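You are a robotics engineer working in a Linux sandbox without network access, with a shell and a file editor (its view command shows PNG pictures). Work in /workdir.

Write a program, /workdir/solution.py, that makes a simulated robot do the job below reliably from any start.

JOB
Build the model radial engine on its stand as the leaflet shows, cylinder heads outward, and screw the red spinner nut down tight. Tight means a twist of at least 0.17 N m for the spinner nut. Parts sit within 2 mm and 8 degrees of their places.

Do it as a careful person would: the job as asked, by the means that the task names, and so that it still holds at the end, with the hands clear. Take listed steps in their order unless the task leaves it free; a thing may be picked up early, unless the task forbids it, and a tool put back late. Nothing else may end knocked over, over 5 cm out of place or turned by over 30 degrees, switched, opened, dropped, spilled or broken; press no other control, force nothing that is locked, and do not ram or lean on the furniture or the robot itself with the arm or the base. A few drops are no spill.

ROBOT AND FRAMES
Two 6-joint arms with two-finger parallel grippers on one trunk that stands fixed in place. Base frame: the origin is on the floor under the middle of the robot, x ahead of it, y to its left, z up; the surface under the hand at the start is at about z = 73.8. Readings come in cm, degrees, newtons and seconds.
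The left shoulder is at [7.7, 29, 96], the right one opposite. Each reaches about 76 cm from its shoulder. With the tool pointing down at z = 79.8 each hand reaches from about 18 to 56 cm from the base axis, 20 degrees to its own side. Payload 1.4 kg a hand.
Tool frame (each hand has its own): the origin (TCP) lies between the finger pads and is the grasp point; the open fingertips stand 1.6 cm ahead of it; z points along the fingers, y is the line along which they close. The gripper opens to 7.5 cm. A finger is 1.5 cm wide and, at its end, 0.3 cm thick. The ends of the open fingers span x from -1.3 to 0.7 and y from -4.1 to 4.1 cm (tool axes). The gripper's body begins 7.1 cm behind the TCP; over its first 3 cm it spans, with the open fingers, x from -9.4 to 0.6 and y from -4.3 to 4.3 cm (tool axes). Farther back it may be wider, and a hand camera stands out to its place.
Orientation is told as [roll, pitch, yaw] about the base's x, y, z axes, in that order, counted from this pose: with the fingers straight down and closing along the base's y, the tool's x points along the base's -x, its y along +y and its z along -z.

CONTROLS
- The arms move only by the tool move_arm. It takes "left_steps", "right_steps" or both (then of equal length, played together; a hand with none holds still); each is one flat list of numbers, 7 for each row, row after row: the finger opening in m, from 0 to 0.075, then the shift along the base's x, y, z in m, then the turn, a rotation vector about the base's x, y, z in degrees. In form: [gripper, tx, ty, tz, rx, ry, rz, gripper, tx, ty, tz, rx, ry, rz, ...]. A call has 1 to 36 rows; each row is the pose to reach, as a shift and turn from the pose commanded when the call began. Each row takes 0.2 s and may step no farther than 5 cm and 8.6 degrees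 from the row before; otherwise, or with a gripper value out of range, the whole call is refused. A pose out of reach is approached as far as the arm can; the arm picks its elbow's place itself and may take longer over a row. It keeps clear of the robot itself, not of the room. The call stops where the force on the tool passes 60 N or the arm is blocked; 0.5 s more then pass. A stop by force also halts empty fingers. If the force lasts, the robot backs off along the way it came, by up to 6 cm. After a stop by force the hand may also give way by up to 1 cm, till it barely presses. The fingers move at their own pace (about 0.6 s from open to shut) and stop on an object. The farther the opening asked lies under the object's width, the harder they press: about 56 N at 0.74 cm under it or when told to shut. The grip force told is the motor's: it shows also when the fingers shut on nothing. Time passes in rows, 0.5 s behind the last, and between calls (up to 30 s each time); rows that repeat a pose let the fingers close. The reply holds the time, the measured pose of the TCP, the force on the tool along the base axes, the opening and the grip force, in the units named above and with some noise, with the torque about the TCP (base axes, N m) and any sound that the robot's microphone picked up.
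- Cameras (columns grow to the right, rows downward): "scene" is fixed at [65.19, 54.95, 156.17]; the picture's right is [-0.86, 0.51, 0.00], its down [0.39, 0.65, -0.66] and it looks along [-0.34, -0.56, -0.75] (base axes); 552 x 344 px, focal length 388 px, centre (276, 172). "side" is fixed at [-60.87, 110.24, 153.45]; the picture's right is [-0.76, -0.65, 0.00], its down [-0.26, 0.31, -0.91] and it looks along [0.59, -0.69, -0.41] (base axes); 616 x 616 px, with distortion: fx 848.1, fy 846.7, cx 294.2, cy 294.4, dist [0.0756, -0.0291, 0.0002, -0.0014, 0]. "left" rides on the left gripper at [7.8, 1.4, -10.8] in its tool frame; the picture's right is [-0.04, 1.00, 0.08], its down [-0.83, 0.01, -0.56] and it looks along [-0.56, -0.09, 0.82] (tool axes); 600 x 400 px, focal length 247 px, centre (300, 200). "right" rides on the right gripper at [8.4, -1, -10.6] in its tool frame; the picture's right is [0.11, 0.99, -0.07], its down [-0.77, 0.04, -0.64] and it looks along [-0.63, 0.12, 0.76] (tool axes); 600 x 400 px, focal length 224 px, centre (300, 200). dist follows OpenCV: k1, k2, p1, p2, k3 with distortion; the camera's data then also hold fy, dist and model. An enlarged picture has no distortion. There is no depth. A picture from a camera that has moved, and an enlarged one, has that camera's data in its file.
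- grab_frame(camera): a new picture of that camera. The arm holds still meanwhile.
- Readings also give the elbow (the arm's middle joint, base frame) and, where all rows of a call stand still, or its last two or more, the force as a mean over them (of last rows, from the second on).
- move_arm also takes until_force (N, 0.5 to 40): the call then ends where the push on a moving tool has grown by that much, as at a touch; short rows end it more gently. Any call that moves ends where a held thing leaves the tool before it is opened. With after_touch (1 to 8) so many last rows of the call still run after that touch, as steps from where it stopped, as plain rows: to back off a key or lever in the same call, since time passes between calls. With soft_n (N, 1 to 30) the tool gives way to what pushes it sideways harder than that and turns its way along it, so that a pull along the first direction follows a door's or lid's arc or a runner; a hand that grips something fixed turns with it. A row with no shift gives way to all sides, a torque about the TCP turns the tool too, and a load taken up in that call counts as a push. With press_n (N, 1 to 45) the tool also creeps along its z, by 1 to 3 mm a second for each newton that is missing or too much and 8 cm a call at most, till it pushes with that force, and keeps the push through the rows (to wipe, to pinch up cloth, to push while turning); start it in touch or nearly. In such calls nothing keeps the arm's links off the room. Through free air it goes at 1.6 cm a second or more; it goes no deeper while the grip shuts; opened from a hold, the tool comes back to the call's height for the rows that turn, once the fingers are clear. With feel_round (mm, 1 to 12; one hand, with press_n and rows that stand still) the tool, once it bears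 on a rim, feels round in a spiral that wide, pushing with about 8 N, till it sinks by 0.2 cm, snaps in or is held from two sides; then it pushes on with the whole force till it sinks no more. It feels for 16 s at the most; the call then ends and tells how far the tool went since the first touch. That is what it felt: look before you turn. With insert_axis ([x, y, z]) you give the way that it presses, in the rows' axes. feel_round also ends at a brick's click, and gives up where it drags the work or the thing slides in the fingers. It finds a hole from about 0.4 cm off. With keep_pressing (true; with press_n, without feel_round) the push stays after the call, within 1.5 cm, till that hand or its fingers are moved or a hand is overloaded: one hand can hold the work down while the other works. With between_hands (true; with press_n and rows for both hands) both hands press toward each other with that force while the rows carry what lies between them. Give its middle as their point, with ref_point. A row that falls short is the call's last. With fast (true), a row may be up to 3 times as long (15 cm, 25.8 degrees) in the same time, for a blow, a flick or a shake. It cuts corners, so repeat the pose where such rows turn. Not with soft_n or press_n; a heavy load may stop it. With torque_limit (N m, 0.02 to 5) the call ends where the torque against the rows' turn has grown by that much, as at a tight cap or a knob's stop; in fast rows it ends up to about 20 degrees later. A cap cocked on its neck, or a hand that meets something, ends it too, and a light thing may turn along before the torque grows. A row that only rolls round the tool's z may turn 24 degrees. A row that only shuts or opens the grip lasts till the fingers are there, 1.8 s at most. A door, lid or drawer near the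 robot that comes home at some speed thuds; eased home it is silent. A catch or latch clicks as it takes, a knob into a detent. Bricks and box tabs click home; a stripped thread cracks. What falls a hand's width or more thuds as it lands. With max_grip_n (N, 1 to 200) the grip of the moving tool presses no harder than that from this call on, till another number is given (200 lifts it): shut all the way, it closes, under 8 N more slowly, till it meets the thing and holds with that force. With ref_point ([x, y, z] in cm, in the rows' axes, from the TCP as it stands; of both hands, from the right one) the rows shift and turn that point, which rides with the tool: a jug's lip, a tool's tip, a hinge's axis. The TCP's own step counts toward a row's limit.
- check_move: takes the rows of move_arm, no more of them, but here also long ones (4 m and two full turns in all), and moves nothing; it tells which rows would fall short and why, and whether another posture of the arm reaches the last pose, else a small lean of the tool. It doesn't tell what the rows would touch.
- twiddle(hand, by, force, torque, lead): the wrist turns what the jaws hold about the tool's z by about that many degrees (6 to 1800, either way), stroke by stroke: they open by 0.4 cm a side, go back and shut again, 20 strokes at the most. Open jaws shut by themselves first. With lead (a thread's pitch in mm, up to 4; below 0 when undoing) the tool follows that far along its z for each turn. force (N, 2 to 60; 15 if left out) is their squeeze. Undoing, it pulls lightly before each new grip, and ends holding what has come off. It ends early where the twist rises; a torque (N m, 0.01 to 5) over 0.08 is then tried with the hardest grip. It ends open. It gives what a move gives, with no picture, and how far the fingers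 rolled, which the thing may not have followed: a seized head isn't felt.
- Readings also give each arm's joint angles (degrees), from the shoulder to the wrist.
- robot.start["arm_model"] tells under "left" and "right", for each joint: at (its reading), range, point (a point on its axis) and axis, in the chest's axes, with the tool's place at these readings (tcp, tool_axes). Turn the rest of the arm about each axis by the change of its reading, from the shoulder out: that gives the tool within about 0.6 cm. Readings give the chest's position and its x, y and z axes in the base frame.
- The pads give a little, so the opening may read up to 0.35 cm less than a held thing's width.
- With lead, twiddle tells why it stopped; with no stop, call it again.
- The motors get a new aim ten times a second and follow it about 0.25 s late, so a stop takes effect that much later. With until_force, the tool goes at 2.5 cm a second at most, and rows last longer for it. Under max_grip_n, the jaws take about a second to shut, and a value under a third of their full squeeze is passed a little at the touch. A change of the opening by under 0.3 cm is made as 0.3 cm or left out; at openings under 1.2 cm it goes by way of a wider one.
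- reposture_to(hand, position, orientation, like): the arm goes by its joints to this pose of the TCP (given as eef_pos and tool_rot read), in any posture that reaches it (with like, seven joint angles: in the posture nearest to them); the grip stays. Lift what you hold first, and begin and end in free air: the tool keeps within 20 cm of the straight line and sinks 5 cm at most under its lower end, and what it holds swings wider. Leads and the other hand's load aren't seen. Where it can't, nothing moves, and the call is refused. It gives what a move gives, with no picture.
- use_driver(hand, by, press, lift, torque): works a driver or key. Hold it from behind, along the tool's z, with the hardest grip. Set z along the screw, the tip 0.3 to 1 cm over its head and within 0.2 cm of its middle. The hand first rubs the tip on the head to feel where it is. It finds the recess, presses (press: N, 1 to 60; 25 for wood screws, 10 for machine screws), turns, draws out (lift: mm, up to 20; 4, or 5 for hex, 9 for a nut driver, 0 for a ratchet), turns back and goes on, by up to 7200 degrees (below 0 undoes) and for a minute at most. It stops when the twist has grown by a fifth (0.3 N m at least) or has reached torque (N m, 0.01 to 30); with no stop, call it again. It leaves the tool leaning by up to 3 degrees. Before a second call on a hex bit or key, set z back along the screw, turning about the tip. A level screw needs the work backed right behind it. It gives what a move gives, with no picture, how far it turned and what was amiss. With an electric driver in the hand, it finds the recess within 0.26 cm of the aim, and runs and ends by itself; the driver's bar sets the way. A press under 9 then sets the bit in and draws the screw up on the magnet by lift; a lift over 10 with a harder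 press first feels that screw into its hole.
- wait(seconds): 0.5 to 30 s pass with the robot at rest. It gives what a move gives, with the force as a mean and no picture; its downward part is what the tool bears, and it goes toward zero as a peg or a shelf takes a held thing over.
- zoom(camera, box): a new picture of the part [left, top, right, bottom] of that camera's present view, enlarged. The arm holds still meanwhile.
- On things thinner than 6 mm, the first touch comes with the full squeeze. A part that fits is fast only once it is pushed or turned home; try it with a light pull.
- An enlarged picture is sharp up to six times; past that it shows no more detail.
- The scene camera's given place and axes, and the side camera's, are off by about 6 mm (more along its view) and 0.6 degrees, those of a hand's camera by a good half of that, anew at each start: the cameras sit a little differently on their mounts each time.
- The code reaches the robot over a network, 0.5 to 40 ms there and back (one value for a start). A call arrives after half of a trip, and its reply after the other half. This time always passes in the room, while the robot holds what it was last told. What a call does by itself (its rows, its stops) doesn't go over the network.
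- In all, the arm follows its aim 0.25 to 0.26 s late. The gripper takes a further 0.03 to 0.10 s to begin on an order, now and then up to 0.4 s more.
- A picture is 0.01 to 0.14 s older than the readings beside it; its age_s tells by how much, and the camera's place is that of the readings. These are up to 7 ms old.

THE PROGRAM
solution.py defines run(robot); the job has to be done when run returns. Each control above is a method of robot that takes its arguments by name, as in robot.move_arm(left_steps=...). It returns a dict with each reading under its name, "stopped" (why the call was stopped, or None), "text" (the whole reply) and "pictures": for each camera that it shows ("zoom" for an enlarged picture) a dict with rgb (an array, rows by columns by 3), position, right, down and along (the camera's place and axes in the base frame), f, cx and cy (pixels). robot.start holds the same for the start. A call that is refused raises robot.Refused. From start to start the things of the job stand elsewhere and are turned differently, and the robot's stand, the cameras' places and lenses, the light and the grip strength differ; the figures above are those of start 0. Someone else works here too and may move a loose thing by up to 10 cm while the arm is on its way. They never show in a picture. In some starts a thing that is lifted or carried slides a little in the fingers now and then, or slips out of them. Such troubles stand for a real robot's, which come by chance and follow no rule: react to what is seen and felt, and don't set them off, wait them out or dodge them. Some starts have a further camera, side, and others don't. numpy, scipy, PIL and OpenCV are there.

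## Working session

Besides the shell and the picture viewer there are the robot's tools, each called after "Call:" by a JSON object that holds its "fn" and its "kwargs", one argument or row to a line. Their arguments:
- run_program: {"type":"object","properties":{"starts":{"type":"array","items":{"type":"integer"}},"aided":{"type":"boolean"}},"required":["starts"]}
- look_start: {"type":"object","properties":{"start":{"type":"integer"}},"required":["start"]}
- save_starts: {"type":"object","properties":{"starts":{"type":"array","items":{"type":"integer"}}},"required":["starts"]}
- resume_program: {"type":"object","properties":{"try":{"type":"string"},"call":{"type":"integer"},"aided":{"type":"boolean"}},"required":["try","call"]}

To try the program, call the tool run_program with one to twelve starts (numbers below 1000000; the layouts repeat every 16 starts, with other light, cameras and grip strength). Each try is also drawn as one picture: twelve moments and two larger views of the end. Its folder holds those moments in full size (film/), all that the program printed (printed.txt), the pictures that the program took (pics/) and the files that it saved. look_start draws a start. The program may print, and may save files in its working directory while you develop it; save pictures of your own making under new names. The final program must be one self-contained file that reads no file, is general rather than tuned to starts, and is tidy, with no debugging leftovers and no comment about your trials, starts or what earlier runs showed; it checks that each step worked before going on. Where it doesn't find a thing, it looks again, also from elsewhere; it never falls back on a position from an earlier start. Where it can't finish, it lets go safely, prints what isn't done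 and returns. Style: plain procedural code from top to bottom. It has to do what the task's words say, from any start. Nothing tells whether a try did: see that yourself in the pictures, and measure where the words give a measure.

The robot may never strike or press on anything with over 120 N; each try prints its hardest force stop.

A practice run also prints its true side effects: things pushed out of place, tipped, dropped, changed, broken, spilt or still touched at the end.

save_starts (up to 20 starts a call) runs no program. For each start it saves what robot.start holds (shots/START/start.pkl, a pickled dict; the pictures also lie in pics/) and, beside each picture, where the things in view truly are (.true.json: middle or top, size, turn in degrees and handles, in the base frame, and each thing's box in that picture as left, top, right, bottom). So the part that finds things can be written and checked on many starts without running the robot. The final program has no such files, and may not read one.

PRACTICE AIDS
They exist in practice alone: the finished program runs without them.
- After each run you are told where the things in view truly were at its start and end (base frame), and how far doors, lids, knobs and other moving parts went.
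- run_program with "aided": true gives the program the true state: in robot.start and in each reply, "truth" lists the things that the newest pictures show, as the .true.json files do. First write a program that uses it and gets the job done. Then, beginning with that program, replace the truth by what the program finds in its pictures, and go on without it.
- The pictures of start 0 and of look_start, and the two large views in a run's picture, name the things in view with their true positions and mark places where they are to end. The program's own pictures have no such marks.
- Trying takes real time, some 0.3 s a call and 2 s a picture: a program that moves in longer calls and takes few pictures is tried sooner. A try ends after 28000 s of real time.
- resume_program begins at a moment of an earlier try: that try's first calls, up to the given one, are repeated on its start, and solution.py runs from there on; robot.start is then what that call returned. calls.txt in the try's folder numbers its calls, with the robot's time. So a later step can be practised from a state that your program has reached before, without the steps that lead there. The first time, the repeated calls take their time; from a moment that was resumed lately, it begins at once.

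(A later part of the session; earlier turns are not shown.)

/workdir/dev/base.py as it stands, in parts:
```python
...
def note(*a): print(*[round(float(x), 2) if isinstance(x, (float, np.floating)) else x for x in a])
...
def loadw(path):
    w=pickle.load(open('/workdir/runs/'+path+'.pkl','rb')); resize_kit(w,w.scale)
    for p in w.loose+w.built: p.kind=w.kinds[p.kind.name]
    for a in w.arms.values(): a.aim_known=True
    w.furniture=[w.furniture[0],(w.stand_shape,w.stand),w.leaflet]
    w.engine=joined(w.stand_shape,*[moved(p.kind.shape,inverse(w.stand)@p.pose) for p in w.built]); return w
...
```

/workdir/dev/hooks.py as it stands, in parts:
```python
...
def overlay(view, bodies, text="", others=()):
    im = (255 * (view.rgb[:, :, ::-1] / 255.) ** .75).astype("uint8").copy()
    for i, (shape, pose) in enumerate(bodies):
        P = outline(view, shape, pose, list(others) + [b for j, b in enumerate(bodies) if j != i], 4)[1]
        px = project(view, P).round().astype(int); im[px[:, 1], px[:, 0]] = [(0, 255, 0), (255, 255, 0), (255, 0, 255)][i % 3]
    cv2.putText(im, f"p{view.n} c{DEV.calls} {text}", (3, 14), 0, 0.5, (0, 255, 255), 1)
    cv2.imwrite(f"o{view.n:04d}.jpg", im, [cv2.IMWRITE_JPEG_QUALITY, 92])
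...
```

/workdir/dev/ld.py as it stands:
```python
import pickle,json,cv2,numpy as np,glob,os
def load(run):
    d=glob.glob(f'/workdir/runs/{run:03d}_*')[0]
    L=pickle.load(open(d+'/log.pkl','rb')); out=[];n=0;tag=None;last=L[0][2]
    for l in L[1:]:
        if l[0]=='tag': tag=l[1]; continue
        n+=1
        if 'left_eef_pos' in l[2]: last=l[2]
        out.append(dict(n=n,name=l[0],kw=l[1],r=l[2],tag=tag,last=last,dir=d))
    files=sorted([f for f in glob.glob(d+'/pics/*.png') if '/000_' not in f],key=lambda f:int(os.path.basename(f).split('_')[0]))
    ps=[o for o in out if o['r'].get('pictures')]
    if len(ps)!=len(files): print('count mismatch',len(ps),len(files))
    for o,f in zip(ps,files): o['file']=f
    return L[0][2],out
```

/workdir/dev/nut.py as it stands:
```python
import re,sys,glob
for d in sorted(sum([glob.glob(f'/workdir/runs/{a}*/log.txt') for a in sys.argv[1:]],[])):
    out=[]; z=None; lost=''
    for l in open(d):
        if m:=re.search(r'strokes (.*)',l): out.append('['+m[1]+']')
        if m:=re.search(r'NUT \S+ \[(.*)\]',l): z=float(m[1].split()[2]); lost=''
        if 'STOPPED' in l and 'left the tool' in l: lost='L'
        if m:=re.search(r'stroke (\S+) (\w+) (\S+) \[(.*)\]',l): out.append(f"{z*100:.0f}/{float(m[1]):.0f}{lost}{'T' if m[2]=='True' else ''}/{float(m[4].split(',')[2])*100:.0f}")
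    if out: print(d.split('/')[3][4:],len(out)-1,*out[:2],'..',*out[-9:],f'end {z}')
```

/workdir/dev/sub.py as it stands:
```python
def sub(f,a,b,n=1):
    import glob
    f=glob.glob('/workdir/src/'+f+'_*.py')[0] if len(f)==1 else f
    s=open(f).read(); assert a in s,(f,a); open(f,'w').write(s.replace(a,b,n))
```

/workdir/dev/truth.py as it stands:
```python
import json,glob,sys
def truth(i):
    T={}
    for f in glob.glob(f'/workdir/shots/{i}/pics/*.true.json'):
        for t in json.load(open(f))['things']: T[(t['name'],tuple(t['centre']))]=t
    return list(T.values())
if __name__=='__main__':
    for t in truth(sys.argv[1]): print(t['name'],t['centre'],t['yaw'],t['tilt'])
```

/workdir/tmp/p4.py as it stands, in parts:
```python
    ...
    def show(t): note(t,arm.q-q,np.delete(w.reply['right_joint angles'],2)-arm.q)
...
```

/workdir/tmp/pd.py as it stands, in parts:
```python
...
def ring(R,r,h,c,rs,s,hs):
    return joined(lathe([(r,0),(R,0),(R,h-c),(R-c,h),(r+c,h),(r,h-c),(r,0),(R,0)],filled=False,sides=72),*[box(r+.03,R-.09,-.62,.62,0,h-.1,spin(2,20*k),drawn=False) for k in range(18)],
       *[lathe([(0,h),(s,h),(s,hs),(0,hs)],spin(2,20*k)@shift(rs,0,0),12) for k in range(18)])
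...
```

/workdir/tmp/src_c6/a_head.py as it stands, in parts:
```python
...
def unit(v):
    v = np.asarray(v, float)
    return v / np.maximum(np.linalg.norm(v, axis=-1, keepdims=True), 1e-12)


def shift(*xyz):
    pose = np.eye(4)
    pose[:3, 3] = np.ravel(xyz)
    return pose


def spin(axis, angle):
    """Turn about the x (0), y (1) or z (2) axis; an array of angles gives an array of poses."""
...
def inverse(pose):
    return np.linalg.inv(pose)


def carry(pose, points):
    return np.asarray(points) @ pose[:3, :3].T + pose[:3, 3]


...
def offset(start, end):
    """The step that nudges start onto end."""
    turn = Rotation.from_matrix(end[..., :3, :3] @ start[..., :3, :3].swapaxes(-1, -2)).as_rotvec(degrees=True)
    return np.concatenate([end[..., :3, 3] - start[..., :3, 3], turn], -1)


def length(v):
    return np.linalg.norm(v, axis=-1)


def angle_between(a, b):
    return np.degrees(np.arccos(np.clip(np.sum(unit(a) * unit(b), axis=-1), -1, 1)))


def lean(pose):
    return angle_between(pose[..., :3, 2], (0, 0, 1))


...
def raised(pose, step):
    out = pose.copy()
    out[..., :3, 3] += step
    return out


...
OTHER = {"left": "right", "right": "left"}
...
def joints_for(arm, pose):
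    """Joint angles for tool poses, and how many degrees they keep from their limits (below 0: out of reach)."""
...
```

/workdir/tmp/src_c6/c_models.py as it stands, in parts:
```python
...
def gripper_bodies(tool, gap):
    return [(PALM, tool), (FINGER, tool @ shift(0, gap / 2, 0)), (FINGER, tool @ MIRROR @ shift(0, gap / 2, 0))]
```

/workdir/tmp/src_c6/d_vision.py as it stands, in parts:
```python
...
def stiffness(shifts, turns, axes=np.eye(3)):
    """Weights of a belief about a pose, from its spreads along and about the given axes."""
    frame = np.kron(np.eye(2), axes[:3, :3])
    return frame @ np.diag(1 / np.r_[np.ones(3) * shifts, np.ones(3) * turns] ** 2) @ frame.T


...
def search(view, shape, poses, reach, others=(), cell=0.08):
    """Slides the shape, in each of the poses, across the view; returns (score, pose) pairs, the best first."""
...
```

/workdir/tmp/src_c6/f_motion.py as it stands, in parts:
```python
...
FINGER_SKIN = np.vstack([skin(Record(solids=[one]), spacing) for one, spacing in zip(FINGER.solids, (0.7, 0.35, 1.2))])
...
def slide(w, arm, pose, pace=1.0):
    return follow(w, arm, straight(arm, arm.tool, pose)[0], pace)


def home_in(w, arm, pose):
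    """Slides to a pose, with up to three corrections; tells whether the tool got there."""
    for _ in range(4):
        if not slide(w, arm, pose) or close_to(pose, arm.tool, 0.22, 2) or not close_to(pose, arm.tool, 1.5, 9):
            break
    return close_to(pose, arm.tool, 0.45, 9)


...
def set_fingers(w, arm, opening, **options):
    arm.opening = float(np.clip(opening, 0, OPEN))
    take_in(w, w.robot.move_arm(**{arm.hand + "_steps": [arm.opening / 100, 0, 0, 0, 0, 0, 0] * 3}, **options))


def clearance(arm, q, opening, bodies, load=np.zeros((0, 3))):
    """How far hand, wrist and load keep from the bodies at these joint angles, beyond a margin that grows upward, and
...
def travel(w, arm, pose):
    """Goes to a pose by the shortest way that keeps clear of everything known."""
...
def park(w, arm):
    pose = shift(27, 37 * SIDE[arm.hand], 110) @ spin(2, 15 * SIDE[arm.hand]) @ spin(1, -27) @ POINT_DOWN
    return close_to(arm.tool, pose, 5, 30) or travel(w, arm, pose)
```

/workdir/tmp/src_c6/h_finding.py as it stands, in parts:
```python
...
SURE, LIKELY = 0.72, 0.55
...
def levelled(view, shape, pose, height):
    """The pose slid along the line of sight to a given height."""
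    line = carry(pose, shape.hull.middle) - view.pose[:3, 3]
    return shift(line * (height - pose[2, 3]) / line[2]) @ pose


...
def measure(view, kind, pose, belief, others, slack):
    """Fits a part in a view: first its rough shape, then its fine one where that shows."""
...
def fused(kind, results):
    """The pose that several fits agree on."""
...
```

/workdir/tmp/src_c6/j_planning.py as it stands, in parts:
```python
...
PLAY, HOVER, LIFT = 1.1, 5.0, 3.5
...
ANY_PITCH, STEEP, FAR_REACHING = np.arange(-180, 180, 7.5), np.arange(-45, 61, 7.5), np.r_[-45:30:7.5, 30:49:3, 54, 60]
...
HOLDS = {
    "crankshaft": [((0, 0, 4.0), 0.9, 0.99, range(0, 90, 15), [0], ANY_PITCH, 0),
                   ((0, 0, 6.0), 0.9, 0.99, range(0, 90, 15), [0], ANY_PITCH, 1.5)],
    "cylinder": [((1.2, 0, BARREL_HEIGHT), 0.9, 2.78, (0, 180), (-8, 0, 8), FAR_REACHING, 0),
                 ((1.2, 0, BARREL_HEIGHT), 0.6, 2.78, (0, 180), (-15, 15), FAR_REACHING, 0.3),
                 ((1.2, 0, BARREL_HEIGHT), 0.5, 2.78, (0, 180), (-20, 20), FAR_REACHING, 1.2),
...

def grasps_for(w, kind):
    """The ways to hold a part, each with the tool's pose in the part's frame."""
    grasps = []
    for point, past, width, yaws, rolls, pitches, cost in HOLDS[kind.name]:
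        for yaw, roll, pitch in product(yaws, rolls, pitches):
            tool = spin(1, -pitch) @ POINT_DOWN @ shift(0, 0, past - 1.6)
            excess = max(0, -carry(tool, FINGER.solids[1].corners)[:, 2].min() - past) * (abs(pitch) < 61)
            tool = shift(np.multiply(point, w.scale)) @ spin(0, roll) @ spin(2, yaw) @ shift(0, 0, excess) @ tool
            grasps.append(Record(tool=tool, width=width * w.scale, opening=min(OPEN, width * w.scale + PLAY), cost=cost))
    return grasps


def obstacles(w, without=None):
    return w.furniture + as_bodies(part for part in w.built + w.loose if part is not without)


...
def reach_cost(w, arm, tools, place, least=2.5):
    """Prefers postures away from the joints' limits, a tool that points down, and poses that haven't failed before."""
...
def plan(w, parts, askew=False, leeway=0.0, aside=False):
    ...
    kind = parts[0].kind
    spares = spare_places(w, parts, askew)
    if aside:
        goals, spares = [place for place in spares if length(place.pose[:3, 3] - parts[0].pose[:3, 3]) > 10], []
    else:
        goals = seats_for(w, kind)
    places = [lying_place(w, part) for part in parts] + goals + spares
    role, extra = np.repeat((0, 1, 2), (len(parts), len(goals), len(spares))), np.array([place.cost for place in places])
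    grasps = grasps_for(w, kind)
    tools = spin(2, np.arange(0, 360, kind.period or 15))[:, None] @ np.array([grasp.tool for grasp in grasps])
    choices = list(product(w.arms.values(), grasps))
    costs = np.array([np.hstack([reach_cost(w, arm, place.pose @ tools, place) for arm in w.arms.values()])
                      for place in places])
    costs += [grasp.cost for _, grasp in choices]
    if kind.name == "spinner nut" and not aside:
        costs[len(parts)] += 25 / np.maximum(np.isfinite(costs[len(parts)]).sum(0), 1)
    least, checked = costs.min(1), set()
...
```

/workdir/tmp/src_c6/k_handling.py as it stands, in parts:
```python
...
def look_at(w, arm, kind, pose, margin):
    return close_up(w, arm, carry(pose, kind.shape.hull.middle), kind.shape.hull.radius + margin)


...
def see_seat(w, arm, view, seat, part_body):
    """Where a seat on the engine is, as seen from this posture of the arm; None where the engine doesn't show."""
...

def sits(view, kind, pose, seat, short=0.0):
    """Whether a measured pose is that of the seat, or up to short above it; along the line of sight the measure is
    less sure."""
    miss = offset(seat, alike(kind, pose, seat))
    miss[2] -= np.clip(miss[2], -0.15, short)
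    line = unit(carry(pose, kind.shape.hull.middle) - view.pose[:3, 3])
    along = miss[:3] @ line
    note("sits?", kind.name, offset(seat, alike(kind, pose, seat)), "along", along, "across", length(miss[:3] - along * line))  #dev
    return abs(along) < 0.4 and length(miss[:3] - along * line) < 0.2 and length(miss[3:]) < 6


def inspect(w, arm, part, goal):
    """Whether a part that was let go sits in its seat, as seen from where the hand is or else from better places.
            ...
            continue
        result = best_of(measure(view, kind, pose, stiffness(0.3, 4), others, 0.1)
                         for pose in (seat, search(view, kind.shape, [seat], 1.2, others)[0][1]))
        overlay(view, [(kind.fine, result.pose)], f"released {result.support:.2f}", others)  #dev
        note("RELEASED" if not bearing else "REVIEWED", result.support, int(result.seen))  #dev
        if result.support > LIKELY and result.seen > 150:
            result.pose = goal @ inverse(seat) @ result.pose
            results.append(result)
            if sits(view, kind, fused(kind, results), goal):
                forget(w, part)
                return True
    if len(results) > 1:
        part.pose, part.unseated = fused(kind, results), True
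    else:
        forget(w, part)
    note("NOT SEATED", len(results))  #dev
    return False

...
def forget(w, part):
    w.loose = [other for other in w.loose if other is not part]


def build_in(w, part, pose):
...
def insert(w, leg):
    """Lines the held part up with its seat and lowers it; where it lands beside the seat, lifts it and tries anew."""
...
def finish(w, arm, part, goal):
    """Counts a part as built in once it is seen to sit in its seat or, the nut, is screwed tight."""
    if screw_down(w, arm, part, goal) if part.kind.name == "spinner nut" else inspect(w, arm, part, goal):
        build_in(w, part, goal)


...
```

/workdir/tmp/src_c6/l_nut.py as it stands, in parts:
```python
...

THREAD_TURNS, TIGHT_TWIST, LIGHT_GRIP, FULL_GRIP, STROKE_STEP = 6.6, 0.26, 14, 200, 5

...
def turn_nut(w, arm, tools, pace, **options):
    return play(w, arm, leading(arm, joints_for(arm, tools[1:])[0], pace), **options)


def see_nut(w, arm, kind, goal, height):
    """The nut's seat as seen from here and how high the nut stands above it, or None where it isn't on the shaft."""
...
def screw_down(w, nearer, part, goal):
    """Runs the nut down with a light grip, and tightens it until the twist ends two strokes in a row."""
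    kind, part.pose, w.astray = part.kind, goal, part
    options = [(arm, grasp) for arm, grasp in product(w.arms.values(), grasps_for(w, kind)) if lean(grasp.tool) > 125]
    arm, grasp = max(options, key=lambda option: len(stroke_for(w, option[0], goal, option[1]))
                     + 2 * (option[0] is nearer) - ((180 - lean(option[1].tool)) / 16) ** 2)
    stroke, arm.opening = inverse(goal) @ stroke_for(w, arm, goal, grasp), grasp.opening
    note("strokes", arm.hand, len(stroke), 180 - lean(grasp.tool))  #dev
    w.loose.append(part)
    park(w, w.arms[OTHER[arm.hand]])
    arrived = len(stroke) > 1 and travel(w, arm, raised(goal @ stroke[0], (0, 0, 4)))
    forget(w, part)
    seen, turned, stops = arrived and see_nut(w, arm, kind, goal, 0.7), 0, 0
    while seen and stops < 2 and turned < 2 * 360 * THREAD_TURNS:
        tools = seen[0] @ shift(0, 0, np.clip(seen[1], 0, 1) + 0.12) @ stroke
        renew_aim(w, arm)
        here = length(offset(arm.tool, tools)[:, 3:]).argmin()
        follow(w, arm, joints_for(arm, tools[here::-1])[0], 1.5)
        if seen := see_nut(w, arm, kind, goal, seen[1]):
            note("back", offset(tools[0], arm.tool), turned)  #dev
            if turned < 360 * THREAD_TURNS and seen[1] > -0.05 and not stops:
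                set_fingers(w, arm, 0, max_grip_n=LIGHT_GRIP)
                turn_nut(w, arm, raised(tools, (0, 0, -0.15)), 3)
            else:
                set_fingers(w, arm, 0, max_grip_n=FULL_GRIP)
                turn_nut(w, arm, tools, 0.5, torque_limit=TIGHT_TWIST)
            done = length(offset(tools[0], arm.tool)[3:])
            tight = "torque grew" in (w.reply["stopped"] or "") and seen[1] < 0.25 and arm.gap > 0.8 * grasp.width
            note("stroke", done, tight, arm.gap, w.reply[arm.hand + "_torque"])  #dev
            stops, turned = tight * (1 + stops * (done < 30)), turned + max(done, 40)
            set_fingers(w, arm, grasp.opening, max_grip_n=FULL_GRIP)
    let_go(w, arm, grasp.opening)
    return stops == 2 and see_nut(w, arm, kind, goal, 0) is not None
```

```bash
cd /workdir && git -C . status >/dev/null 2>&1; mv src/l_nut.py src/m_nut.py && cat > src/l_ring.py <<'EOF'


# ---------------------------------------------------------------- centring the ignition ring

RING_RADIUS, RING_WALL, NUDGE_OPENING = 4.0, 0.95, 1.4
RING_NUDGES = [((0, side * 5.55, 1.05), 0.6, 0, [0], [0], STEEP, 0) for side in (1, -1)]


def see_ring(w, arm, part, goal):
    """Measures the ring where it lies on the crankcase; returns its seat as seen from here, None if it doesn't show."""
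    view = look_at(w, arm, part.kind, goal, 1)
    if (seat := see_seat(w, arm, view, goal, (part.kind.shape, part.pose))) is None:
        return None
    result = measure(view, part.kind, seat, stiffness((0.3, 0.3, 0.03), (0.3, 0.3, 4)), [(w.engine, w.stand)], 0.15)
    note("RING", result.support, int(result.seen), offset(seat, result.pose)); overlay(view, [(part.kind.fine, result.pose)], "ring")  #dev
    if result.support < LIKELY:
        return None
    part.pose = goal @ inverse(seat) @ result.pose
    return seat


def nudge_for(w, nearer, part, goal):
    """An arm and a pose of its tool in which the back of a finger stands beside the ring, where that juts out."""
    beside = np.array([grasp.tool for grasp in grasps_for(w, RING_NUDGES)])
    tools = np.vstack(goal @ spin(2, np.arange(0, 360, 10))[:, None] @ beside)
    astray = angle_between(tools[:, :2, 3] - goal[:2, 3], part.pose[:2, 3] - goal[:2, 3])
    options = [(cost + 3 * (arm is not nearer), arm, tool) for arm in w.arms.values()
               for cost, tool in zip(reach_cost(w, arm, tools, Record(above=0, part=part)) + (astray / 12) ** 2, tools)]
    for cost, arm, tool in sorted(options, key=lambda option: option[0]):
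        if cost < 60 and clearance(arm, joints_for(arm, tool)[0], 2 * NUDGE_OPENING, obstacles(w, part))[0] > 0.1:
            note("nudge", arm.hand, cost, angle_between(tool[:2, 3] - goal[:2, 3], part.pose[:2, 3] - goal[:2, 3]), 180 - lean(tool))  #dev
            return arm, tool
    return nearer, None


def nudge_ring(w, arm, part, goal):
    """Opens the fingers beside the ring, a little wider each time, until the back of one has pushed it to the middle."""
    outward, beyond = unit(arm.tool[:2, 3] - goal[:2, 3]), None
    for _ in range(4):
        seat, juts = see_ring(w, arm, part, goal), outward @ (part.pose[:2, 3] - goal[:2, 3])
        if seat is None or juts < 0.05:
            break
        fingers = np.vstack([carry(inverse(seat) @ pose, FINGER_SKIN) for _, pose in gripper_bodies(arm.tool, arm.gap)[1:]])
        apart = length(fingers[fingers[:, 2] < RING_WALL * w.scale, :2]).min(initial=np.inf) - RING_RADIUS * w.scale
        if apart > 1.2:
            break
        beyond = -0.04 if beyond is None else beyond + 0.8 * juts
        set_fingers(w, arm, arm.gap + 2 * (apart + beyond))
        note("nudged", juts, "apart", apart, "beyond", beyond, "tips", fingers[:, 2].min(), arm.opening, arm.gap)  #dev
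        set_fingers(w, arm, NUDGE_OPENING)


def centre_ring(w, arm, part, goal):
    """The ring has more play round the brass gear than it may be off. Centres it; tells whether that worked."""
    w.loose.append(part)
    note("ring at", offset(goal, part.pose))  #dev
    for attempt in range(5):
        if length(part.pose[:2, 3] - goal[:2, 3]) < 0.08 + 0.02 * attempt:
            forget(w, part)
            return True
        arm, tool = nudge_for(w, arm, part, goal)
        if tool is None:
            break
        arm.opening = NUDGE_OPENING
        if park(w, w.arms[OTHER[arm.hand]]) and travel(w, arm, raised(tool, (0, 0, 2))):
            if (seat := see_ring(w, arm, part, goal)) is not None:
                beside = seat @ inverse(goal) @ tool
                if home_in(w, arm, raised(beside, (0, 0, 1.2))) and home_in(w, arm, beside):
                    nudge_ring(w, arm, part, goal)
                slide(w, arm, raised(beside, (0, 0, LIFT)))
        arm.failed.append(tool)
    return False
EOF
python3 - <<'EOF'
import sys; sys.path.insert(0,'dev')
from sub import sub
sub('j','''def grasps_for(w, kind):
    """The ways to hold a part, each with the tool's pose in the part's frame."""
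    grasps = []
    for point, past, width, yaws, rolls, pitches, cost in HOLDS[kind.name]:''','''def grasps_for(w, holds):
    """The ways to hold a part, each with the tool's pose in the part's frame."""
    grasps = []
    for point, past, width, yaws, rolls, pitches, cost in holds:''')
sub('j','grasps = grasps_for(w, kind)','grasps = grasps_for(w, HOLDS[kind.name])')
sub('m','''    options = [(arm, grasp) for arm, grasp in product(w.arms.values(), grasps_for(w, kind)) if lean(grasp.tool) > 125]''','''    options = product(w.arms.values(), [grasp for grasp in grasps_for(w, HOLDS[kind.name]) if lean(grasp.tool) > 125])''')
sub('k','def sits(view, kind, pose, seat, short=0.0):','def sits(view, kind, pose, seat, short=0.0, aside=0.2):')
sub('k','length(miss[:3] - along * line) < 0.2 and','length(miss[:3] - along * line) < aside and')
sub('k','''            if sits(view, kind, fused(kind, results), goal):
                forget(w, part)''','''            if sits(view, kind, fused(kind, results), goal, aside=0.35 if kind.name == "ignition ring" else 0.2):
                part.pose = levelled(view, kind.shape, result.pose, goal[2, 3])
                forget(w, part)''')
sub('k','''    if screw_down(w, arm, part, goal) if part.kind.name == "spinner nut" else inspect(w, arm, part, goal):
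        build_in(w, part, goal)''','''    if part.kind.name == "spinner nut":
        done = screw_down(w, arm, part, goal)
    else:
        done = inspect(w, arm, part, goal) and (part.kind.name != "ignition ring" or centre_ring(w, arm, part, goal))
    if done:
        build_in(w, part, goal)''')
sub('m','THREAD_TURNS, TIGHT_TWIST, LIGHT_GRIP, FULL_GRIP, STROKE_STEP = 6.6, 0.26, 14, 200, 5','THREAD_TURNS, SNUG_TWIST, TIGHT_TWIST, LIGHT_GRIP, FULL_GRIP, STROKE_STEP = 6.6, 0.08, 0.26, 14, 200, 5')
sub('m','seen, turned, stops = arrived and see_nut(w, arm, kind, goal, 0.7), 0, 0','seen, turned, snug, stops = arrived and see_nut(w, arm, kind, goal, 0.7), 0, False, 0')
sub('m','''            if turned < 360 * THREAD_TURNS and seen[1] > -0.05 and not stops:
                set_fingers(w, arm, 0, max_grip_n=LIGHT_GRIP)
                turn_nut(w, arm, raised(tools, (0, 0, -0.15)), 3)
            else:
                set_fingers(w, arm, 0, max_grip_n=FULL_GRIP)
                turn_nut(w, arm, tools, 0.5, torque_limit=TIGHT_TWIST)
''','''            snug = snug or 700 < turned <= 700 + 5 * (len(stroke) - 1)  #dev
            if snug or turned > 360 * THREAD_TURNS:
                set_fingers(w, arm, 0, max_grip_n=FULL_GRIP)
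                snug = not turn_nut(w, arm, tools[:10], 0.5, torque_limit=TIGHT_TWIST)
            else:
                set_fingers(w, arm, 0, max_grip_n=LIGHT_GRIP)
                limit = SNUG_TWIST if seen[1] < 0.3 else TIGHT_TWIST
                snug = not turn_nut(w, arm, raised(tools, (0, 0, -0.15)), 3, torque_limit=limit)
            snug = snug or w.reply[arm.hand + "_torque"][2] > 2 * SNUG_TWIST
''')
sub('m','''w.reply[arm.hand + "_torque"])  #dev''','''w.reply[arm.hand + "_torque"], w.reply[arm.hand + "_grip_force"])  #dev''')
sub('dev/nut.py',r'''\[(.*)\]',l): out.append(f"{z*100:.0f}/''',r'''\[(.*)\] ?(\S*)',l): out.append(f"{'F' if float(m[5] or 0)>25 else ''}{z*100:.0f}/''')
EOF
python3 dev/build.py; cat dev/base.py | head -60
```

```text
2087 lines
import glob,sys,os
sys.path.insert(0,'/workdir/dev')
for _f in sorted(glob.glob('/workdir/src/[a-y]_*.py')): exec(compile(open(_f).read(),_f,'exec'))
from ld import load
from truth import truth
import json,pickle,time
np.set_printoptions(precision=3,suppress=True,linewidth=170)
def getview(f):
    if isinstance(f,tuple): f=glob.glob(f'/workdir/runs/{f[0]:03d}_*/pics/{f[1]:03d}_*.png')[0]
    d=json.load(open(f[:-3]+'json')); d['rgb']=cv2.imread(f)[:,:,::-1]
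    v=as_view(d); v.name=os.path.basename(f)[:-4]; return v
def draw(view,bodies,others=(),k=1,crop=None):
    im=(255*(view.rgb[:,:,::-1]/255.)**.75).astype('uint8'); im=cv2.resize(im,None,fx=k,fy=k,interpolation=cv2.INTER_CUBIC)
    allp=[]
    for i,(shape,pose) in enumerate(bodies):
        _,P,D,W=outline(view,shape,pose,list(others)+[b for j,b in enumerate(bodies) if j!=i],4/k)
        px=((project(view,P)+.5)*k-.5).round().astype(int); allp.append(px)
        im[px[:,1],px[:,0]]=[(0,255,0),(255,255,0),(255,0,255),(0,255,255)][i%4]
    if crop and len(allp[0]):
        lo,hi=allp[0].min(0),allp[0].max(0); c=(lo+hi)/2
        im=cv2.getRectSubPix(im,crop,(int(c[0])+.5,int(c[1])+.5))
    cv2.putText(im,getattr(view,'name',''),(3,12),0,0.4,(0,255,255),1)
    return im
def mont(ims,cols,out='/workdir/tmp/m.png'):
    H=max(i.shape[0] for i in ims); W=max(i.shape[1] for i in ims)
    ims=[cv2.copyMakeBorder(i,0,H-i.shape[0],0,W-i.shape[1],0) for i in ims]
    while len(ims)%cols: ims.append(ims[0]*0)
    cv2.imwrite(out,np.vstack([np.hstack(ims[i:i+cols]) for i in range(0,len(ims),cols)]))
def fitparams(build,par,free,obs,spreads=(6,4,3,2,1.5,1,1,.8,.8),sig=.1):
    """obs: list of Record(views,pose,belief,expected,others)"""
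    par=dict(par); par0=dict(par)
    for spread in spreads:
        sh=build(**par); D=[]
        for k in free:
            for e in (1e-5,-1e-5):
                E=build(**{**par,k:par[k]+e}).edges
                if len(E)==len(sh.edges): break
            D.append((E[:,:3]-sh.edges[:,:3])/e)
        D=np.array(D); nf=len(free); N=nf+6*len(obs); sets=[]
        for i,o in enumerate(obs):
            for v in o.views:
                idx,P,dirs,w=outline(v,sh,o.pose,o.others)
                if len(P)<5: continue
                px,nr=across(v,P,dirs); r=pixel_rates(v,P,px,nr)
                J=np.c_[np.einsum('kij,ij->ik',D[:,idx]@o.pose[:3,:3].T,r),r,np.radians(np.cross(P-o.pose[:3,3],r))]
                sets.append((np.r_[0:nf,nf+6*i:nf+6*i+6],J,w,*edge_peaks(v,px,nr,.7 if spread<2.5 else 1.5,3*spread+1)))
        x=np.zeros(N)
        for it in range(8):
            A=np.zeros((N,N)); b=np.zeros(N); A[:nf,:nf]=np.eye(nf)/sig**2; b[:nf]=[(par0[k]-par[k])/sig**2 for k in free]
            for i,o in enumerate(obs):
                s=slice(nf+6*i,nf+6*i+6); A[s,s]+=o.belief; b[s]+=o.belief@offset(o.pose,o.expected)
            for ix,J,w,pl,st in sets:
                vo=st*np.exp(-.5*((pl-(J@x[ix])[:,None])/spread)**2); t=vo.sum(1)+1e-9; tr=w*t/(t+.3)/(4*spread**2)
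                A[np.ix_(ix,ix)]+=J.T@(J*tr[:,None]); b[ix]+=J.T@(tr*(vo*pl).sum(1)/t)
            x=np.linalg.solve(A,b)
        for j,k in enumerate(free): par[k]+=x[j]
        for i,o in enumerate(obs): o.pose=nudged(o.pose,x[nf+6*i:nf+6*i+6])
    sd=np.sqrt(np.diag(np.linalg.inv(A)))
    print(','.join(f'{k}={par[k]:.3f}' for k in par)); print('sd',' '.join(f'{k}:{s:.3f}' for k,s in zip(free,sd) if s>.01))
    return par
```

```bash
cd /workdir && cat > tmp/nud.py <<'EOF'
exec(open('/workdir/dev/base.py').read())
import re
res=[]
def note(*a): res.append(a)
for d in sorted(glob.glob('runs/02[45]_*/log.txt')):
    run=d.split('/')[1]
    cp=[int(m[1]) for l in open(d) if (m:=re.search(r'==== checkpoint (\d+) built 12',l))]
    if not cp: continue
    w=loadw(f'{run}/w{cp[0]}'); ring=w.built.pop(); goal=ring.pose.copy(); w.loose.append(ring); out=[]; t=time.time()
    for a in range(0,360,30):
        ring.pose=shift(.2*np.cos(np.radians(a)),.2*np.sin(np.radians(a)),0)@goal
        res.clear(); arm,tool=nudge_for(w,w.arms['right'],ring,goal)
        if tool is None: out.append('--'); continue
        fingers = np.vstack([carry(inverse(goal) @ pose, FINGER_SKIN) for _, pose in gripper_bodies(tool, 1.4)[1:]])
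        apart = length(fingers[fingers[:, 2] < RING_WALL * w.scale, :2]).min(initial=np.inf) - RING_RADIUS * w.scale
        out.append(f'{arm.hand[0]}{res[0][3]:.0f}/{res[0][4]:.0f}/{apart*100:.0f}')
    print(run[4:],f'{w.stand[0,3]:.0f}',*out,f'{time.time()-t:.1f}s')
EOF
python3 tmp/nud.py
```

```text
start11 56 r21/60/39 l5/45/42 l4/37/44 r6/52/42 r5/45/42 r4/37/44 r4/38/44 r17/30/44 r1/37/44 r1/37/44 r1/37/44 r1/52/42 0.1s
start13 50 r4/38/56 l0/52/55 r3/30/57 r3/30/57 r4/22/60 r5/15/60 r4/8/60 r1/7/60 r0/15/60 r0/15/60 r1/22/60 r2/30/57 0.1s
start14 40 r1/23/42 r6/8/42 r2/15/42 r2/15/42 r2/15/42 r2/15/42 r3/7/42 r3/8/42 r4/7/42 r3/15/42 r3/15/42 r3/15/42 0.1s
start2 43 r1/15/52 r1/0/52 r4/15/52 r4/15/52 r3/7/52 r3/7/52 r1/0/52 r1/0/52 r0/7/52 r0/7/52 r0/7/52 r1/15/52 0.1s
start3 46 r4/0/56 r3/7/56 r2/15/56 r2/15/56 r3/7/56 r3/7/56 r3/7/56 r4/7/56 r4/7/56 r3/15/56 r3/15/56 r3/15/56 0.1s
start5 56 r15/45/52 l1/60/48 r10/52/51 r2/37/53 r3/30/53 r4/22/56 r4/22/56 r1/7/56 r2/22/56 r2/22/56 r3/30/53 r5/45/51 0.1s
start6 56 r21/60/53 l5/52/55 l3/37/57 r5/52/55 r3/37/57 r2/30/58 r3/37/57 r11/37/57 r1/37/57 r1/37/57 r1/37/57 r0/52/55 0.1s
start17 43 r5/15/62 r2/0/62 r0/15/62 r0/15/62 r1/7/62 r1/7/62 r1/8/62 r2/0/62 r2/0/62 r4/7/62 r4/7/62 r4/7/62 0.1s
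start23 41 r4/15/54 r3/8/55 r0/7/55 r1/15/54 r0/7/54 r0/7/54 r0/8/54 r1/0/55 r1/0/55 r3/7/54 r3/7/54 r4/15/54 0.1s
start24 46 r0/15/54 l1/37/51 r3/22/53 r3/22/53 r3/22/53 r4/7/54 r3/0/54 r3/0/54 r2/7/54 r0/15/53 r0/15/53 r1/22/53 0.1s
start28 47 r9/45/50 l4/30/52 r15/37/51 r5/37/51 r4/30/52 r2/22/54 r1/15/54 r0/8/54 r4/15/54 r5/22/54 r5/22/54 r7/30/52 0.1s
start30 40 r1/22/42 r6/8/42 r2/15/42 r2/15/42 r2/15/42 r2/15/42 r3/7/42 r3/8/42 r4/7/42 r3/15/42 r3/15/42 r3/15/42 0.1s
start32 48 r7/45/39 l7/30/41 r8/37/40 r7/30/41 r5/22/43 r4/15/43 r4/15/43 r1/0/44 r2/15/43 r2/15/43 r3/22/43 r4/30/41 0.1s
start47 52 r14/52/42 l1/37/44 l1/30/45 r2/45/42 r1/37/44 r1/30/45 r1/30/45 r3/15/47 r1/30/45 r1/30/45 r1/30/45 r2/37/44 0.1s
```

Call:
{"fn": "run_program", "kwargs": {
  "starts": [11,24,30,49,52,57,58,60],
  "aided": true
}}

```text
start 11: the program ran to its end; ended at 3049 s after 2518 calls; force stops 0; side effects: none; picture: runs/026_start11/film.png
truly, at the start (base frame, cm): engine stand middle [56.6, 2.4, 77.2], turned -75.0 degrees; model crankshaft middle [60.7, 39.0, 79.0], turned 104.0 degrees; finned cylinder middle [49.5, -32.9, 75.7], turned 42.0 degrees; finned cylinder middle [57.1, -11.0, 75.7], turned 160.0 degrees; finned cylinder middle [45.5, 19.8, 75.7], turned 142.0 degrees; finned cylinder middle [48.7, 31.0, 75.7], turned -165.0 degrees; finned cylinder middle [41.3, -3.5, 75.7], turned 23.0 degrees; finned cylinder middle [64.6, 27.4, 75.7], turned 133.0 degrees; finned cylinder middle [39.1, 10.8, 75.7], turned 117.0 degrees; finned cylinder middle [64.5, -20.5, 75.7], turned 133.0 degrees; finned cylinder middle [44.4, 9.9, 75.7], turned -172.0 degrees; ignition ring middle [61.3, -34.6, 74.8], turned -143.0 degrees; large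 brass gear middle [38.9, 28.3, 74.9], turned -91.0 degrees; gear cover middle [38.8, -18.1, 75.0], turned 148.0 degrees; small steel gear middle [43.0, -27.8, 74.8], turned -145.0 degrees; nose case middle [49.1, -25.1, 75.0], turned -129.0 degrees
truly, at the end (base frame, cm): engine stand middle [56.8, 2.4, 77.2], turned -75.0 degrees; model crankshaft middle [56.8, 2.3, 83.6], turned 105.0 degrees; finned cylinder middle [63.5, 4.2, 78.6], turned 15.0 degrees; finned cylinder middle [55.0, -4.2, 78.6], turned -105.0 degrees; finned cylinder middle [59.7, -3.9, 78.6], turned -66.0 degrees; finned cylinder middle [60.8, 8.0, 78.6], turned 55.0 degrees; finned cylinder middle [63.0, -0.5, 78.6], turned -26.0 degrees; finned cylinder middle [56.2, 9.2, 78.6], turned 95.0 degrees; finned cylinder middle [52.0, 7.3, 78.6], turned 135.0 degrees; finned cylinder middle [50.9, -1.6, 78.9], turned -139.0 degrees; finned cylinder middle [50.0, 3.0, 78.6], turned 177.0 degrees; ignition ring middle [57.0, 2.4, 80.6], turned -107.0 degrees; large brass gear middle [56.8, 2.3, 80.7], turned -170.0 degrees; gear cover middle [56.8, 2.3, 82.0], turned -173.0 degrees; small steel gear middle [56.8, 2.3, 83.2], turned -168.0 degrees; nose case middle [56.8, 2.4, 84.4], turned -138.0 degrees
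Not done: spinner nut.
calls 2518 wait 4343 cpu 915

start 24: the program ran to its end; ended at 1163 s after 691 calls; force stops 0; side effects: none; picture: runs/026_start24/film.png
truly, at the start (base frame, cm): engine stand middle [47.2, -5.2, 77.0], turned -61.0 degrees; model crankshaft middle [45.4, 31.9, 78.9], turned -177.0 degrees; finned cylinder middle [58.2, -22.2, 75.4], turned 108.0 degrees; finned cylinder middle [34.1, -4.3, 75.4], turned 103.0 degrees; finned cylinder middle [27.5, 27.9, 75.4], turned -155.0 degrees; finned cylinder middle [30.6, 23.1, 75.4], turned -167.0 degrees; finned cylinder middle [59.7, -16.5, 75.4], turned -177.0 degrees; finned cylinder middle [47.0, 24.3, 75.4], turned -60.0 degrees; finned cylinder middle [49.5, 37.1, 75.4], turned -153.0 degrees; finned cylinder middle [62.6, -31.8, 75.4], turned -71.0 degrees; finned cylinder middle [25.7, 13.5, 75.4], turned -114.0 degrees; ignition ring middle [48.8, -23.1, 74.5], turned 128.0 degrees; large brass gear middle [49.7, -33.5, 74.6], turned 149.0 degrees; gear cover middle [33.6, 35.1, 74.6], turned 37.0 degrees; small steel gear middle [38.1, -37.3, 74.5], turned -97.0 degrees; nose case middle [38.3, -30.3, 74.6], turned 25.0 degrees
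truly, at the end (base frame, cm): engine stand middle [47.2, -5.2, 77.0], turned -61.0 degrees; model crankshaft middle [47.1, -5.2, 83.7], turned -152.0 degrees; finned cylinder middle [41.1, -1.5, 78.5], turned 148.0 degrees; finned cylinder middle [51.7, -10.9, 78.5], turned -51.0 degrees; finned cylinder middle [42.4, -10.6, 78.5], turned -132.0 degrees; finned cylinder middle [40.1, -6.3, 78.5], turned -171.0 degrees; finned cylinder middle [47.0, -12.4, 78.5], turned -92.0 degrees; finned cylinder middle [49.8, 1.5, 78.5], turned 69.0 degrees; finned cylinder middle [44.9, 1.6, 78.5], turned 109.0 degrees; finned cylinder middle [54.3, -6.7, 78.5], turned -11.0 degrees; finned cylinder middle [53.5, -1.8, 78.5], turned 29.0 degrees; ignition ring middle [47.3, -5.3, 80.5], turned 124.0 degrees; large brass gear middle [47.2, -5.2, 80.6], turned 163.0 degrees; gear cover middle [47.1, -5.2, 82.0], turned -69.0 degrees; small steel gear middle [47.1, -5.2, 83.3], turned 122.0 degrees; nose case middle [47.1, -5.2, 84.5], turned -9.0 degrees
The engine is built and its spinner nut is tight.
calls 691 wait 2099 cpu 158

start 30: the program ran to its end; ended at 1196 s after 753 calls; force stops 0; side effects: none; picture: runs/026_start30/film.png
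truly, at the start (base frame, cm): engine stand middle [39.4, -3.7, 78.3], turned -110.0 degrees; model crankshaft middle [49.5, 28.4, 80.1], turned -54.0 degrees; finned cylinder middle [45.9, -45.6, 76.0], turned -144.0 degrees; finned cylinder middle [22.0, -15.2, 76.9], turned -169.0 degrees; finned cylinder middle [25.8, -1.2, 76.9], turned 18.0 degrees; finned cylinder middle [32.2, 26.9, 76.9], turned -25.0 degrees; finned cylinder middle [43.9, -15.8, 76.9], turned 38.0 degrees; finned cylinder middle [47.3, 21.2, 76.9], turned -15.0 degrees; finned cylinder middle [21.1, 9.7, 76.6], turned -11.0 degrees; finned cylinder middle [30.4, -39.1, 76.9], turned -141.0 degrees; finned cylinder middle [43.9, 15.8, 76.9], turned 161.0 degrees; ignition ring middle [39.9, -25.6, 76.0], turned -74.0 degrees; large brass gear middle [24.5, 29.5, 76.1], turned -14.0 degrees; gear cover middle [23.4, -34.8, 76.1], turned -133.0 degrees; small steel gear middle [30.9, -33.0, 76.0], turned -16.0 degrees; nose case middle [19.5, -27.8, 76.1], turned -39.0 degrees
truly, at the end (base frame, cm): engine stand middle [39.4, -3.7, 78.3], turned -110.0 degrees; model crankshaft middle [39.4, -3.7, 84.5], turned -111.0 degrees; finned cylinder middle [42.8, -9.5, 79.7], turned -59.0 degrees; finned cylinder middle [32.8, -3.7, 79.7], turned -179.0 degrees; finned cylinder middle [38.3, -10.3, 79.7], turned -100.0 degrees; finned cylinder middle [45.7, -1.4, 79.7], turned 20.0 degrees; finned cylinder middle [45.7, -5.9, 79.7], turned -20.0 degrees; finned cylinder middle [42.7, 2.1, 79.7], turned 60.0 degrees; finned cylinder middle [34.3, -8.0, 79.7], turned -140.0 degrees; finned cylinder middle [34.3, 0.6, 79.7], turned 141.0 degrees; finned cylinder middle [38.3, 2.9, 79.7],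 turned 101.0 degrees; ignition ring middle [39.3, -3.8, 81.6], turned 168.0 degrees; large brass gear middle [39.4, -3.7, 81.7], turned 13.0 degrees; gear cover middle [39.4, -3.7, 82.9], turned 56.0 degrees; small steel gear middle [39.4, -3.7, 84.1], turned -67.0 degrees; nose case middle [39.4, -3.7, 85.3], turned 134.0 degrees
The engine is built and its spinner nut is tight.
calls 753 wait 2104 cpu 187

start 49: the program ran to its end; ended at 491 s after 609 calls; force stops 0; side effects: none; picture: runs/026_start49/film.png
truly, at the start (base frame, cm): engine stand middle [41.8, -10.1, 78.3], turned -88.0 degrees; model crankshaft middle [49.9, 23.0, 80.3], turned 75.0 degrees; finned cylinder middle [33.5, -39.0, 76.7], turned -88.0 degrees; finned cylinder middle [26.6, -23.0, 76.7], turned -51.0 degrees; finned cylinder middle [29.8, 13.4, 76.7], turned -96.0 degrees; finned cylinder middle [35.3, 21.2, 76.7], turned -97.0 degrees; finned cylinder middle [27.1, -10.7, 76.7], turned -65.0 degrees; finned cylinder middle [52.5, 16.9, 76.7], turned 164.0 degrees; finned cylinder middle [53.9, 2.7, 76.7], turned 74.0 degrees; finned cylinder middle [45.9, -45.2, 76.7], turned -163.0 degrees; finned cylinder middle [24.8, 9.1, 76.3], turned -160.0 degrees; ignition ring middle [40.3, -27.5, 75.7], turned 142.0 degrees; large brass gear middle [24.0, -33.4, 75.8], turned 173.0 degrees; gear cover middle [24.9, 1.0, 75.6], turned -159.0 degrees; small steel gear middle [24.0, -39.3, 75.7], turned 69.0 degrees; nose case middle [37.4, -43.8, 75.9], turned -71.0 degrees
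truly, at the end (base frame, cm): engine stand middle [41.9, -10.1, 78.3], turned -88.0 degrees; model crankshaft middle [46.5, 0.6, 78.3], turned 2.0 degrees; finned cylinder middle [33.5, -39.0, 76.7], turned -88.0 degrees; finned cylinder middle [26.6, -23.0, 76.7], turned -51.0 degrees; finned cylinder middle [29.8, 13.4, 76.7], turned -96.0 degrees; finned cylinder middle [35.3, 21.2, 76.7], turned -97.0 degrees; finned cylinder middle [27.1, -10.7, 76.7], turned -65.0 degrees; finned cylinder middle [52.5, 16.9, 76.7], turned 164.0 degrees; finned cylinder middle [53.4, 8.9, 76.7], turned 73.0 degrees; finned cylinder middle [45.9, -45.2, 76.7], turned -163.0 degrees; finned cylinder middle [24.8, 9.1, 76.3], turned -160.0 degrees; ignition ring middle [40.3, -27.5, 75.7], turned 142.0 degrees; large brass gear middle [24.0, -33.4, 75.8], turned 173.0 degrees; gear cover middle [24.9, 1.0, 75.6], turned -159.0 degrees; small steel gear middle [24.0, -39.3, 75.7], turned 69.0 degrees; nose case middle [37.4, -43.8, 75.9], turned -71.0 degrees
Not done: crankshaft, cylinder, brass gear, ignition ring, gear cover, steel gear, nose case, spacer, propeller, spinner nut.
calls 609 wait 462 cpu 110

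start 52: the program ran to its end; ended at 1246 s after 764 calls; force stops 0; side effects: none; picture: runs/026_start52/film.png
truly, at the start (base frame, cm): engine stand middle [44.9, 2.7, 77.0], turned -76.0 degrees; model crankshaft middle [41.4, 33.3, 78.9], turned -174.0 degrees; finned cylinder middle [52.9, -22.6, 75.5], turned 141.0 degrees; finned cylinder middle [26.9, -17.0, 74.7], turned -95.0 degrees; finned cylinder middle [29.6, 9.4, 75.5], turned 166.0 degrees; finned cylinder middle [28.6, 29.1, 75.5], turned 55.0 degrees; finned cylinder middle [51.4, -9.4, 75.5], turned -103.0 degrees; finned cylinder middle [45.8, 27.8, 75.5], turned -134.0 degrees; finned cylinder middle [29.7, 20.8, 75.5], turned 103.0 degrees; finned cylinder middle [38.1, -31.5, 75.5], turned -89.0 degrees; finned cylinder middle [48.1, 16.5, 75.5], turned 105.0 degrees; ignition ring middle [45.3, -19.9, 74.6], turned -98.0 degrees; large brass gear middle [45.9, -30.8, 74.7], turned -124.0 degrees; gear cover middle [21.6, 18.7, 74.4], turned 0.0 degrees; small steel gear middle [48.8, -38.0, 73.7], turned 42.0 degrees; nose case middle [32.4, -33.6, 74.7], turned 120.0 degrees
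truly, at the end (base frame, cm): engine stand middle [44.9, 2.8, 77.0], turned -76.0 degrees; model crankshaft middle [44.9, 2.8, 83.6], turned 103.0 degrees; finned cylinder middle [43.0, -4.0, 78.5], turned -106.0 degrees; finned cylinder middle [40.0, 7.8, 78.5], turned 135.0 degrees; finned cylinder middle [47.8, -3.7, 78.5], turned -66.0 degrees; finned cylinder middle [51.8, 4.5, 78.5], turned 14.0 degrees; finned cylinder middle [37.9, 3.5, 78.5], turned 174.0 degrees; finned cylinder middle [49.0, 8.4, 78.5], turned 53.0 degrees; finned cylinder middle [39.1, -1.2, 78.5], turned -147.0 degrees; finned cylinder middle [51.2, -0.4, 78.5], turned -26.0 degrees; finned cylinder middle [44.5, 9.8, 78.5], turned 94.0 degrees; ignition ring middle [45.0, 2.7, 80.5], turned -101.0 degrees; large brass gear middle [44.9, 2.8, 80.6], turned -33.0 degrees; gear cover middle [44.9, 2.8, 81.9], turned 59.0 degrees; small steel gear middle [44.9, 2.7, 83.2], turned 102.0 degrees; nose case middle [44.9, 2.7, 84.4], turned 102.0 degrees
The engine is built and its spinner nut is tight.
calls 764 wait 2422 cpu 176

start 57: the program ran to its end; ended at 720 s after 810 calls; force stops 0; side effects: none; picture: runs/026_start57/film.png
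truly, at the start (base frame, cm): engine stand middle [51.4, -20.6, 77.0], turned -92.0 degrees; model crankshaft middle [58.1, 14.0, 78.8], turned 12.0 degrees; finned cylinder middle [55.8, -41.5, 75.6], turned -142.0 degrees; finned cylinder middle [34.9, -16.5, 75.6], turned 134.0 degrees; finned cylinder middle [37.0, 8.1, 75.6], turned 122.0 degrees; finned cylinder middle [44.6, 8.1, 75.6], turned 15.0 degrees; finned cylinder middle [47.1, -37.3, 75.6], turned -150.0 degrees; finned cylinder middle [56.3, 0.8, 75.6], turned -106.0 degrees; finned cylinder middle [64.6, 12.4, 75.6], turned -129.0 degrees; finned cylinder middle [56.9, -46.4, 75.6], turned -138.0 degrees; finned cylinder middle [32.2, -8.9, 75.2], turned -168.0 degrees; ignition ring middle [58.5, -56.9, 74.5], turned -20.0 degrees; large brass gear middle [38.9, 17.4, 74.7], turned -154.0 degrees; gear cover middle [37.6, -40.7, 74.8], turned 139.0 degrees; small steel gear middle [31.9, -44.3, 74.6], turned 39.0 degrees; nose case middle [33.0, -35.4, 74.8], turned -136.0 degrees
truly, at the end (base frame, cm): engine stand middle [51.4, -20.6, 77.0], turned -92.0 degrees; model crankshaft middle [63.2, 9.5, 75.0], turned 54.0 degrees; finned cylinder middle [55.8, -41.5, 75.6], turned -142.0 degrees; finned cylinder middle [34.9, -16.5, 75.6], turned 134.0 degrees; finned cylinder middle [37.0, 8.1, 75.6], turned 122.0 degrees; finned cylinder middle [44.6, 8.1, 75.6], turned 15.0 degrees; finned cylinder middle [47.1, -37.3, 75.6], turned -150.0 degrees; finned cylinder middle [56.3, 0.8, 75.6], turned -106.0 degrees; finned cylinder middle [64.6, 12.4, 75.6], turned -129.0 degrees; finned cylinder middle [56.9, -46.4, 75.6], turned -138.0 degrees; finned cylinder middle [32.2, -8.9, 75.2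], turned -168.0 degrees; ignition ring middle [58.5, -56.9, 74.5], turned -20.0 degrees; large brass gear middle [38.9, 17.4, 74.7], turned -154.0 degrees; gear cover middle [37.6, -40.7, 74.8], turned 139.0 degrees; small steel gear middle [31.9, -44.3, 74.6], turned 39.0 degrees; nose case middle [33.0, -35.4, 74.8], turned -136.0 degrees
Not done: crankshaft, cylinder, brass gear, ignition ring, gear cover, steel gear, nose case, spacer, propeller, spinner nut.
calls 810 wait 561 cpu 255

start 58: the program ran to its end; ended at 1139 s after 698 calls; force stops 0; side effects: none; picture: runs/026_start58/film.png
truly, at the start (base frame, cm): engine stand middle [48.7, -2.1, 78.0], turned -103.0 degrees; model crankshaft middle [58.0, 28.8, 80.0], turned -91.0 degrees; finned cylinder middle [56.4, -20.6, 76.6], turned -168.0 degrees; finned cylinder middle [36.1, 20.3, 76.6], turned 169.0 degrees; finned cylinder middle [37.7, 32.3, 76.6], turned -137.0 degrees; finned cylinder middle [43.1, 27.5, 76.6], turned 46.0 degrees; finned cylinder middle [34.6, -10.6, 76.6], turned -43.0 degrees; finned cylinder middle [56.6, 23.2, 76.6], turned 81.0 degrees; finned cylinder middle [63.4, 24.7, 76.6], turned -87.0 degrees; finned cylinder middle [37.1, -32.6, 76.6], turned 137.0 degrees; finned cylinder middle [31.9, 27.0, 75.5], turned -125.0 degrees; ignition ring middle [45.4, -25.4, 75.6], turned 153.0 degrees; large brass gear middle [55.3, -32.0, 75.7], turned 138.0 degrees; gear cover middle [34.6, 7.8, 75.8], turned -61.0 degrees; small steel gear middle [46.4, -41.3, 74.7], turned -118.0 degrees; nose case middle [32.5, -25.6, 75.8], turned -69.0 degrees
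truly, at the end (base frame, cm): engine stand middle [48.7, -2.0, 78.0], turned -104.0 degrees; model crankshaft middle [48.7, -2.1, 84.7], turned 165.0 degrees; finned cylinder middle [48.3, -9.1, 79.5], turned -94.0 degrees; finned cylinder middle [42.8, 2.0, 79.5], turned 146.0 degrees; finned cylinder middle [46.7, 4.8, 79.5], turned 106.0 degrees; finned cylinder middle [55.2, 1.1, 79.5], turned 26.0 degrees; finned cylinder middle [55.7, -3.8, 79.5], turned -14.0 degrees; finned cylinder middle [51.6, 4.5, 79.5], turned 66.0 degrees; finned cylinder middle [41.7, -2.8, 79.5], turned -174.0 degrees; finned cylinder middle [52.9, -7.8, 79.5], turned -54.0 degrees; finned cylinder middle [43.8, -7.2, 79.5], turned -134.0 degrees; ignition ring middle [48.8, -2.0, 81.6], turned 161.0 degrees; large brass gear middle [48.7, -2.1, 81.7], turned 168.0 degrees; gear cover middle [48.7, -2.0, 83.0], turned -89.0 degrees; small steel gear middle [48.7, -2.0, 84.3], turned -12.0 degrees; nose case middle [48.8, -2.1, 85.5], turned -3.0 degrees
The engine is built and its spinner nut is tight.
calls 698 wait 2058 cpu 151

start 60: the program ran to its end; ended at 1462 s after 1009 calls; force stops 0; side effects: none; picture: runs/026_start60/film.png
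truly, at the start (base frame, cm): engine stand middle [47.1, 0.8, 78.9], turned -76.0 degrees; model crankshaft middle [54.6, 33.6, 80.8], turned 137.0 degrees; finned cylinder middle [38.0, -22.6, 77.3], turned -109.0 degrees; finned cylinder middle [30.6, -16.7, 77.0], turned 141.0 degrees; finned cylinder middle [33.6, 6.0, 77.3], turned -47.0 degrees; finned cylinder middle [40.7, 26.8, 77.3], turned 154.0 degrees; finned cylinder middle [32.8, -26.9, 77.3], turned -32.0 degrees; finned cylinder middle [55.9, 27.2, 77.3], turned -65.0 degrees; finned cylinder middle [30.6, 20.9, 77.1], turned -36.0 degrees; finned cylinder middle [48.5, -29.8, 77.3], turned 82.0 degrees; finned cylinder middle [53.2, 20.9, 77.3], turned 93.0 degrees; ignition ring middle [51.4, -16.1, 76.4], turned -163.0 degrees; large brass gear middle [36.3, 18.2, 76.5], turned -43.0 degrees; gear cover middle [37.9, -32.2, 76.5], turned -147.0 degrees; small steel gear middle [48.7, -38.7, 75.5], turned -84.0 degrees; nose case middle [58.2, -34.5, 76.5], turned -80.0 degrees
truly, at the end (base frame, cm): engine stand middle [47.1, 0.9, 78.9], turned -79.0 degrees; model crankshaft middle [47.1, 0.9, 85.6], turned 100.0 degrees; finned cylinder middle [44.7, -5.9, 80.4], turned -109.0 degrees; finned cylinder middle [53.4, -2.7, 80.4], turned -29.0 degrees; finned cylinder middle [54.2, 2.2, 80.4], turned 10.0 degrees; finned cylinder middle [47.0, 8.1, 80.4], turned 91.0 degrees; finned cylinder middle [49.6, -5.9, 80.4], turned -69.0 degrees; finned cylinder middle [42.4, 6.3, 80.4], turned 131.0 degrees; finned cylinder middle [51.6, 6.5, 80.4], turned 51.0 degrees; finned cylinder middle [40.9, -2.8, 80.4], turned -149.0 degrees; finned cylinder middle [39.9, 2.0, 80.4], turned 171.0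 degrees; ignition ring middle [47.1, 0.7, 82.4], turned 78.0 degrees; large brass gear middle [47.1, 0.9, 82.6], turned -77.0 degrees; gear cover middle [47.0, 0.9, 83.9], turned -149.0 degrees; small steel gear middle [47.0, 0.9, 85.2], turned -104.0 degrees; nose case middle [47.1, 0.9, 86.4], turned -35.0 degrees
The engine is built and its spinner nut is tight.
calls 1009 wait 2252 cpu 238
```

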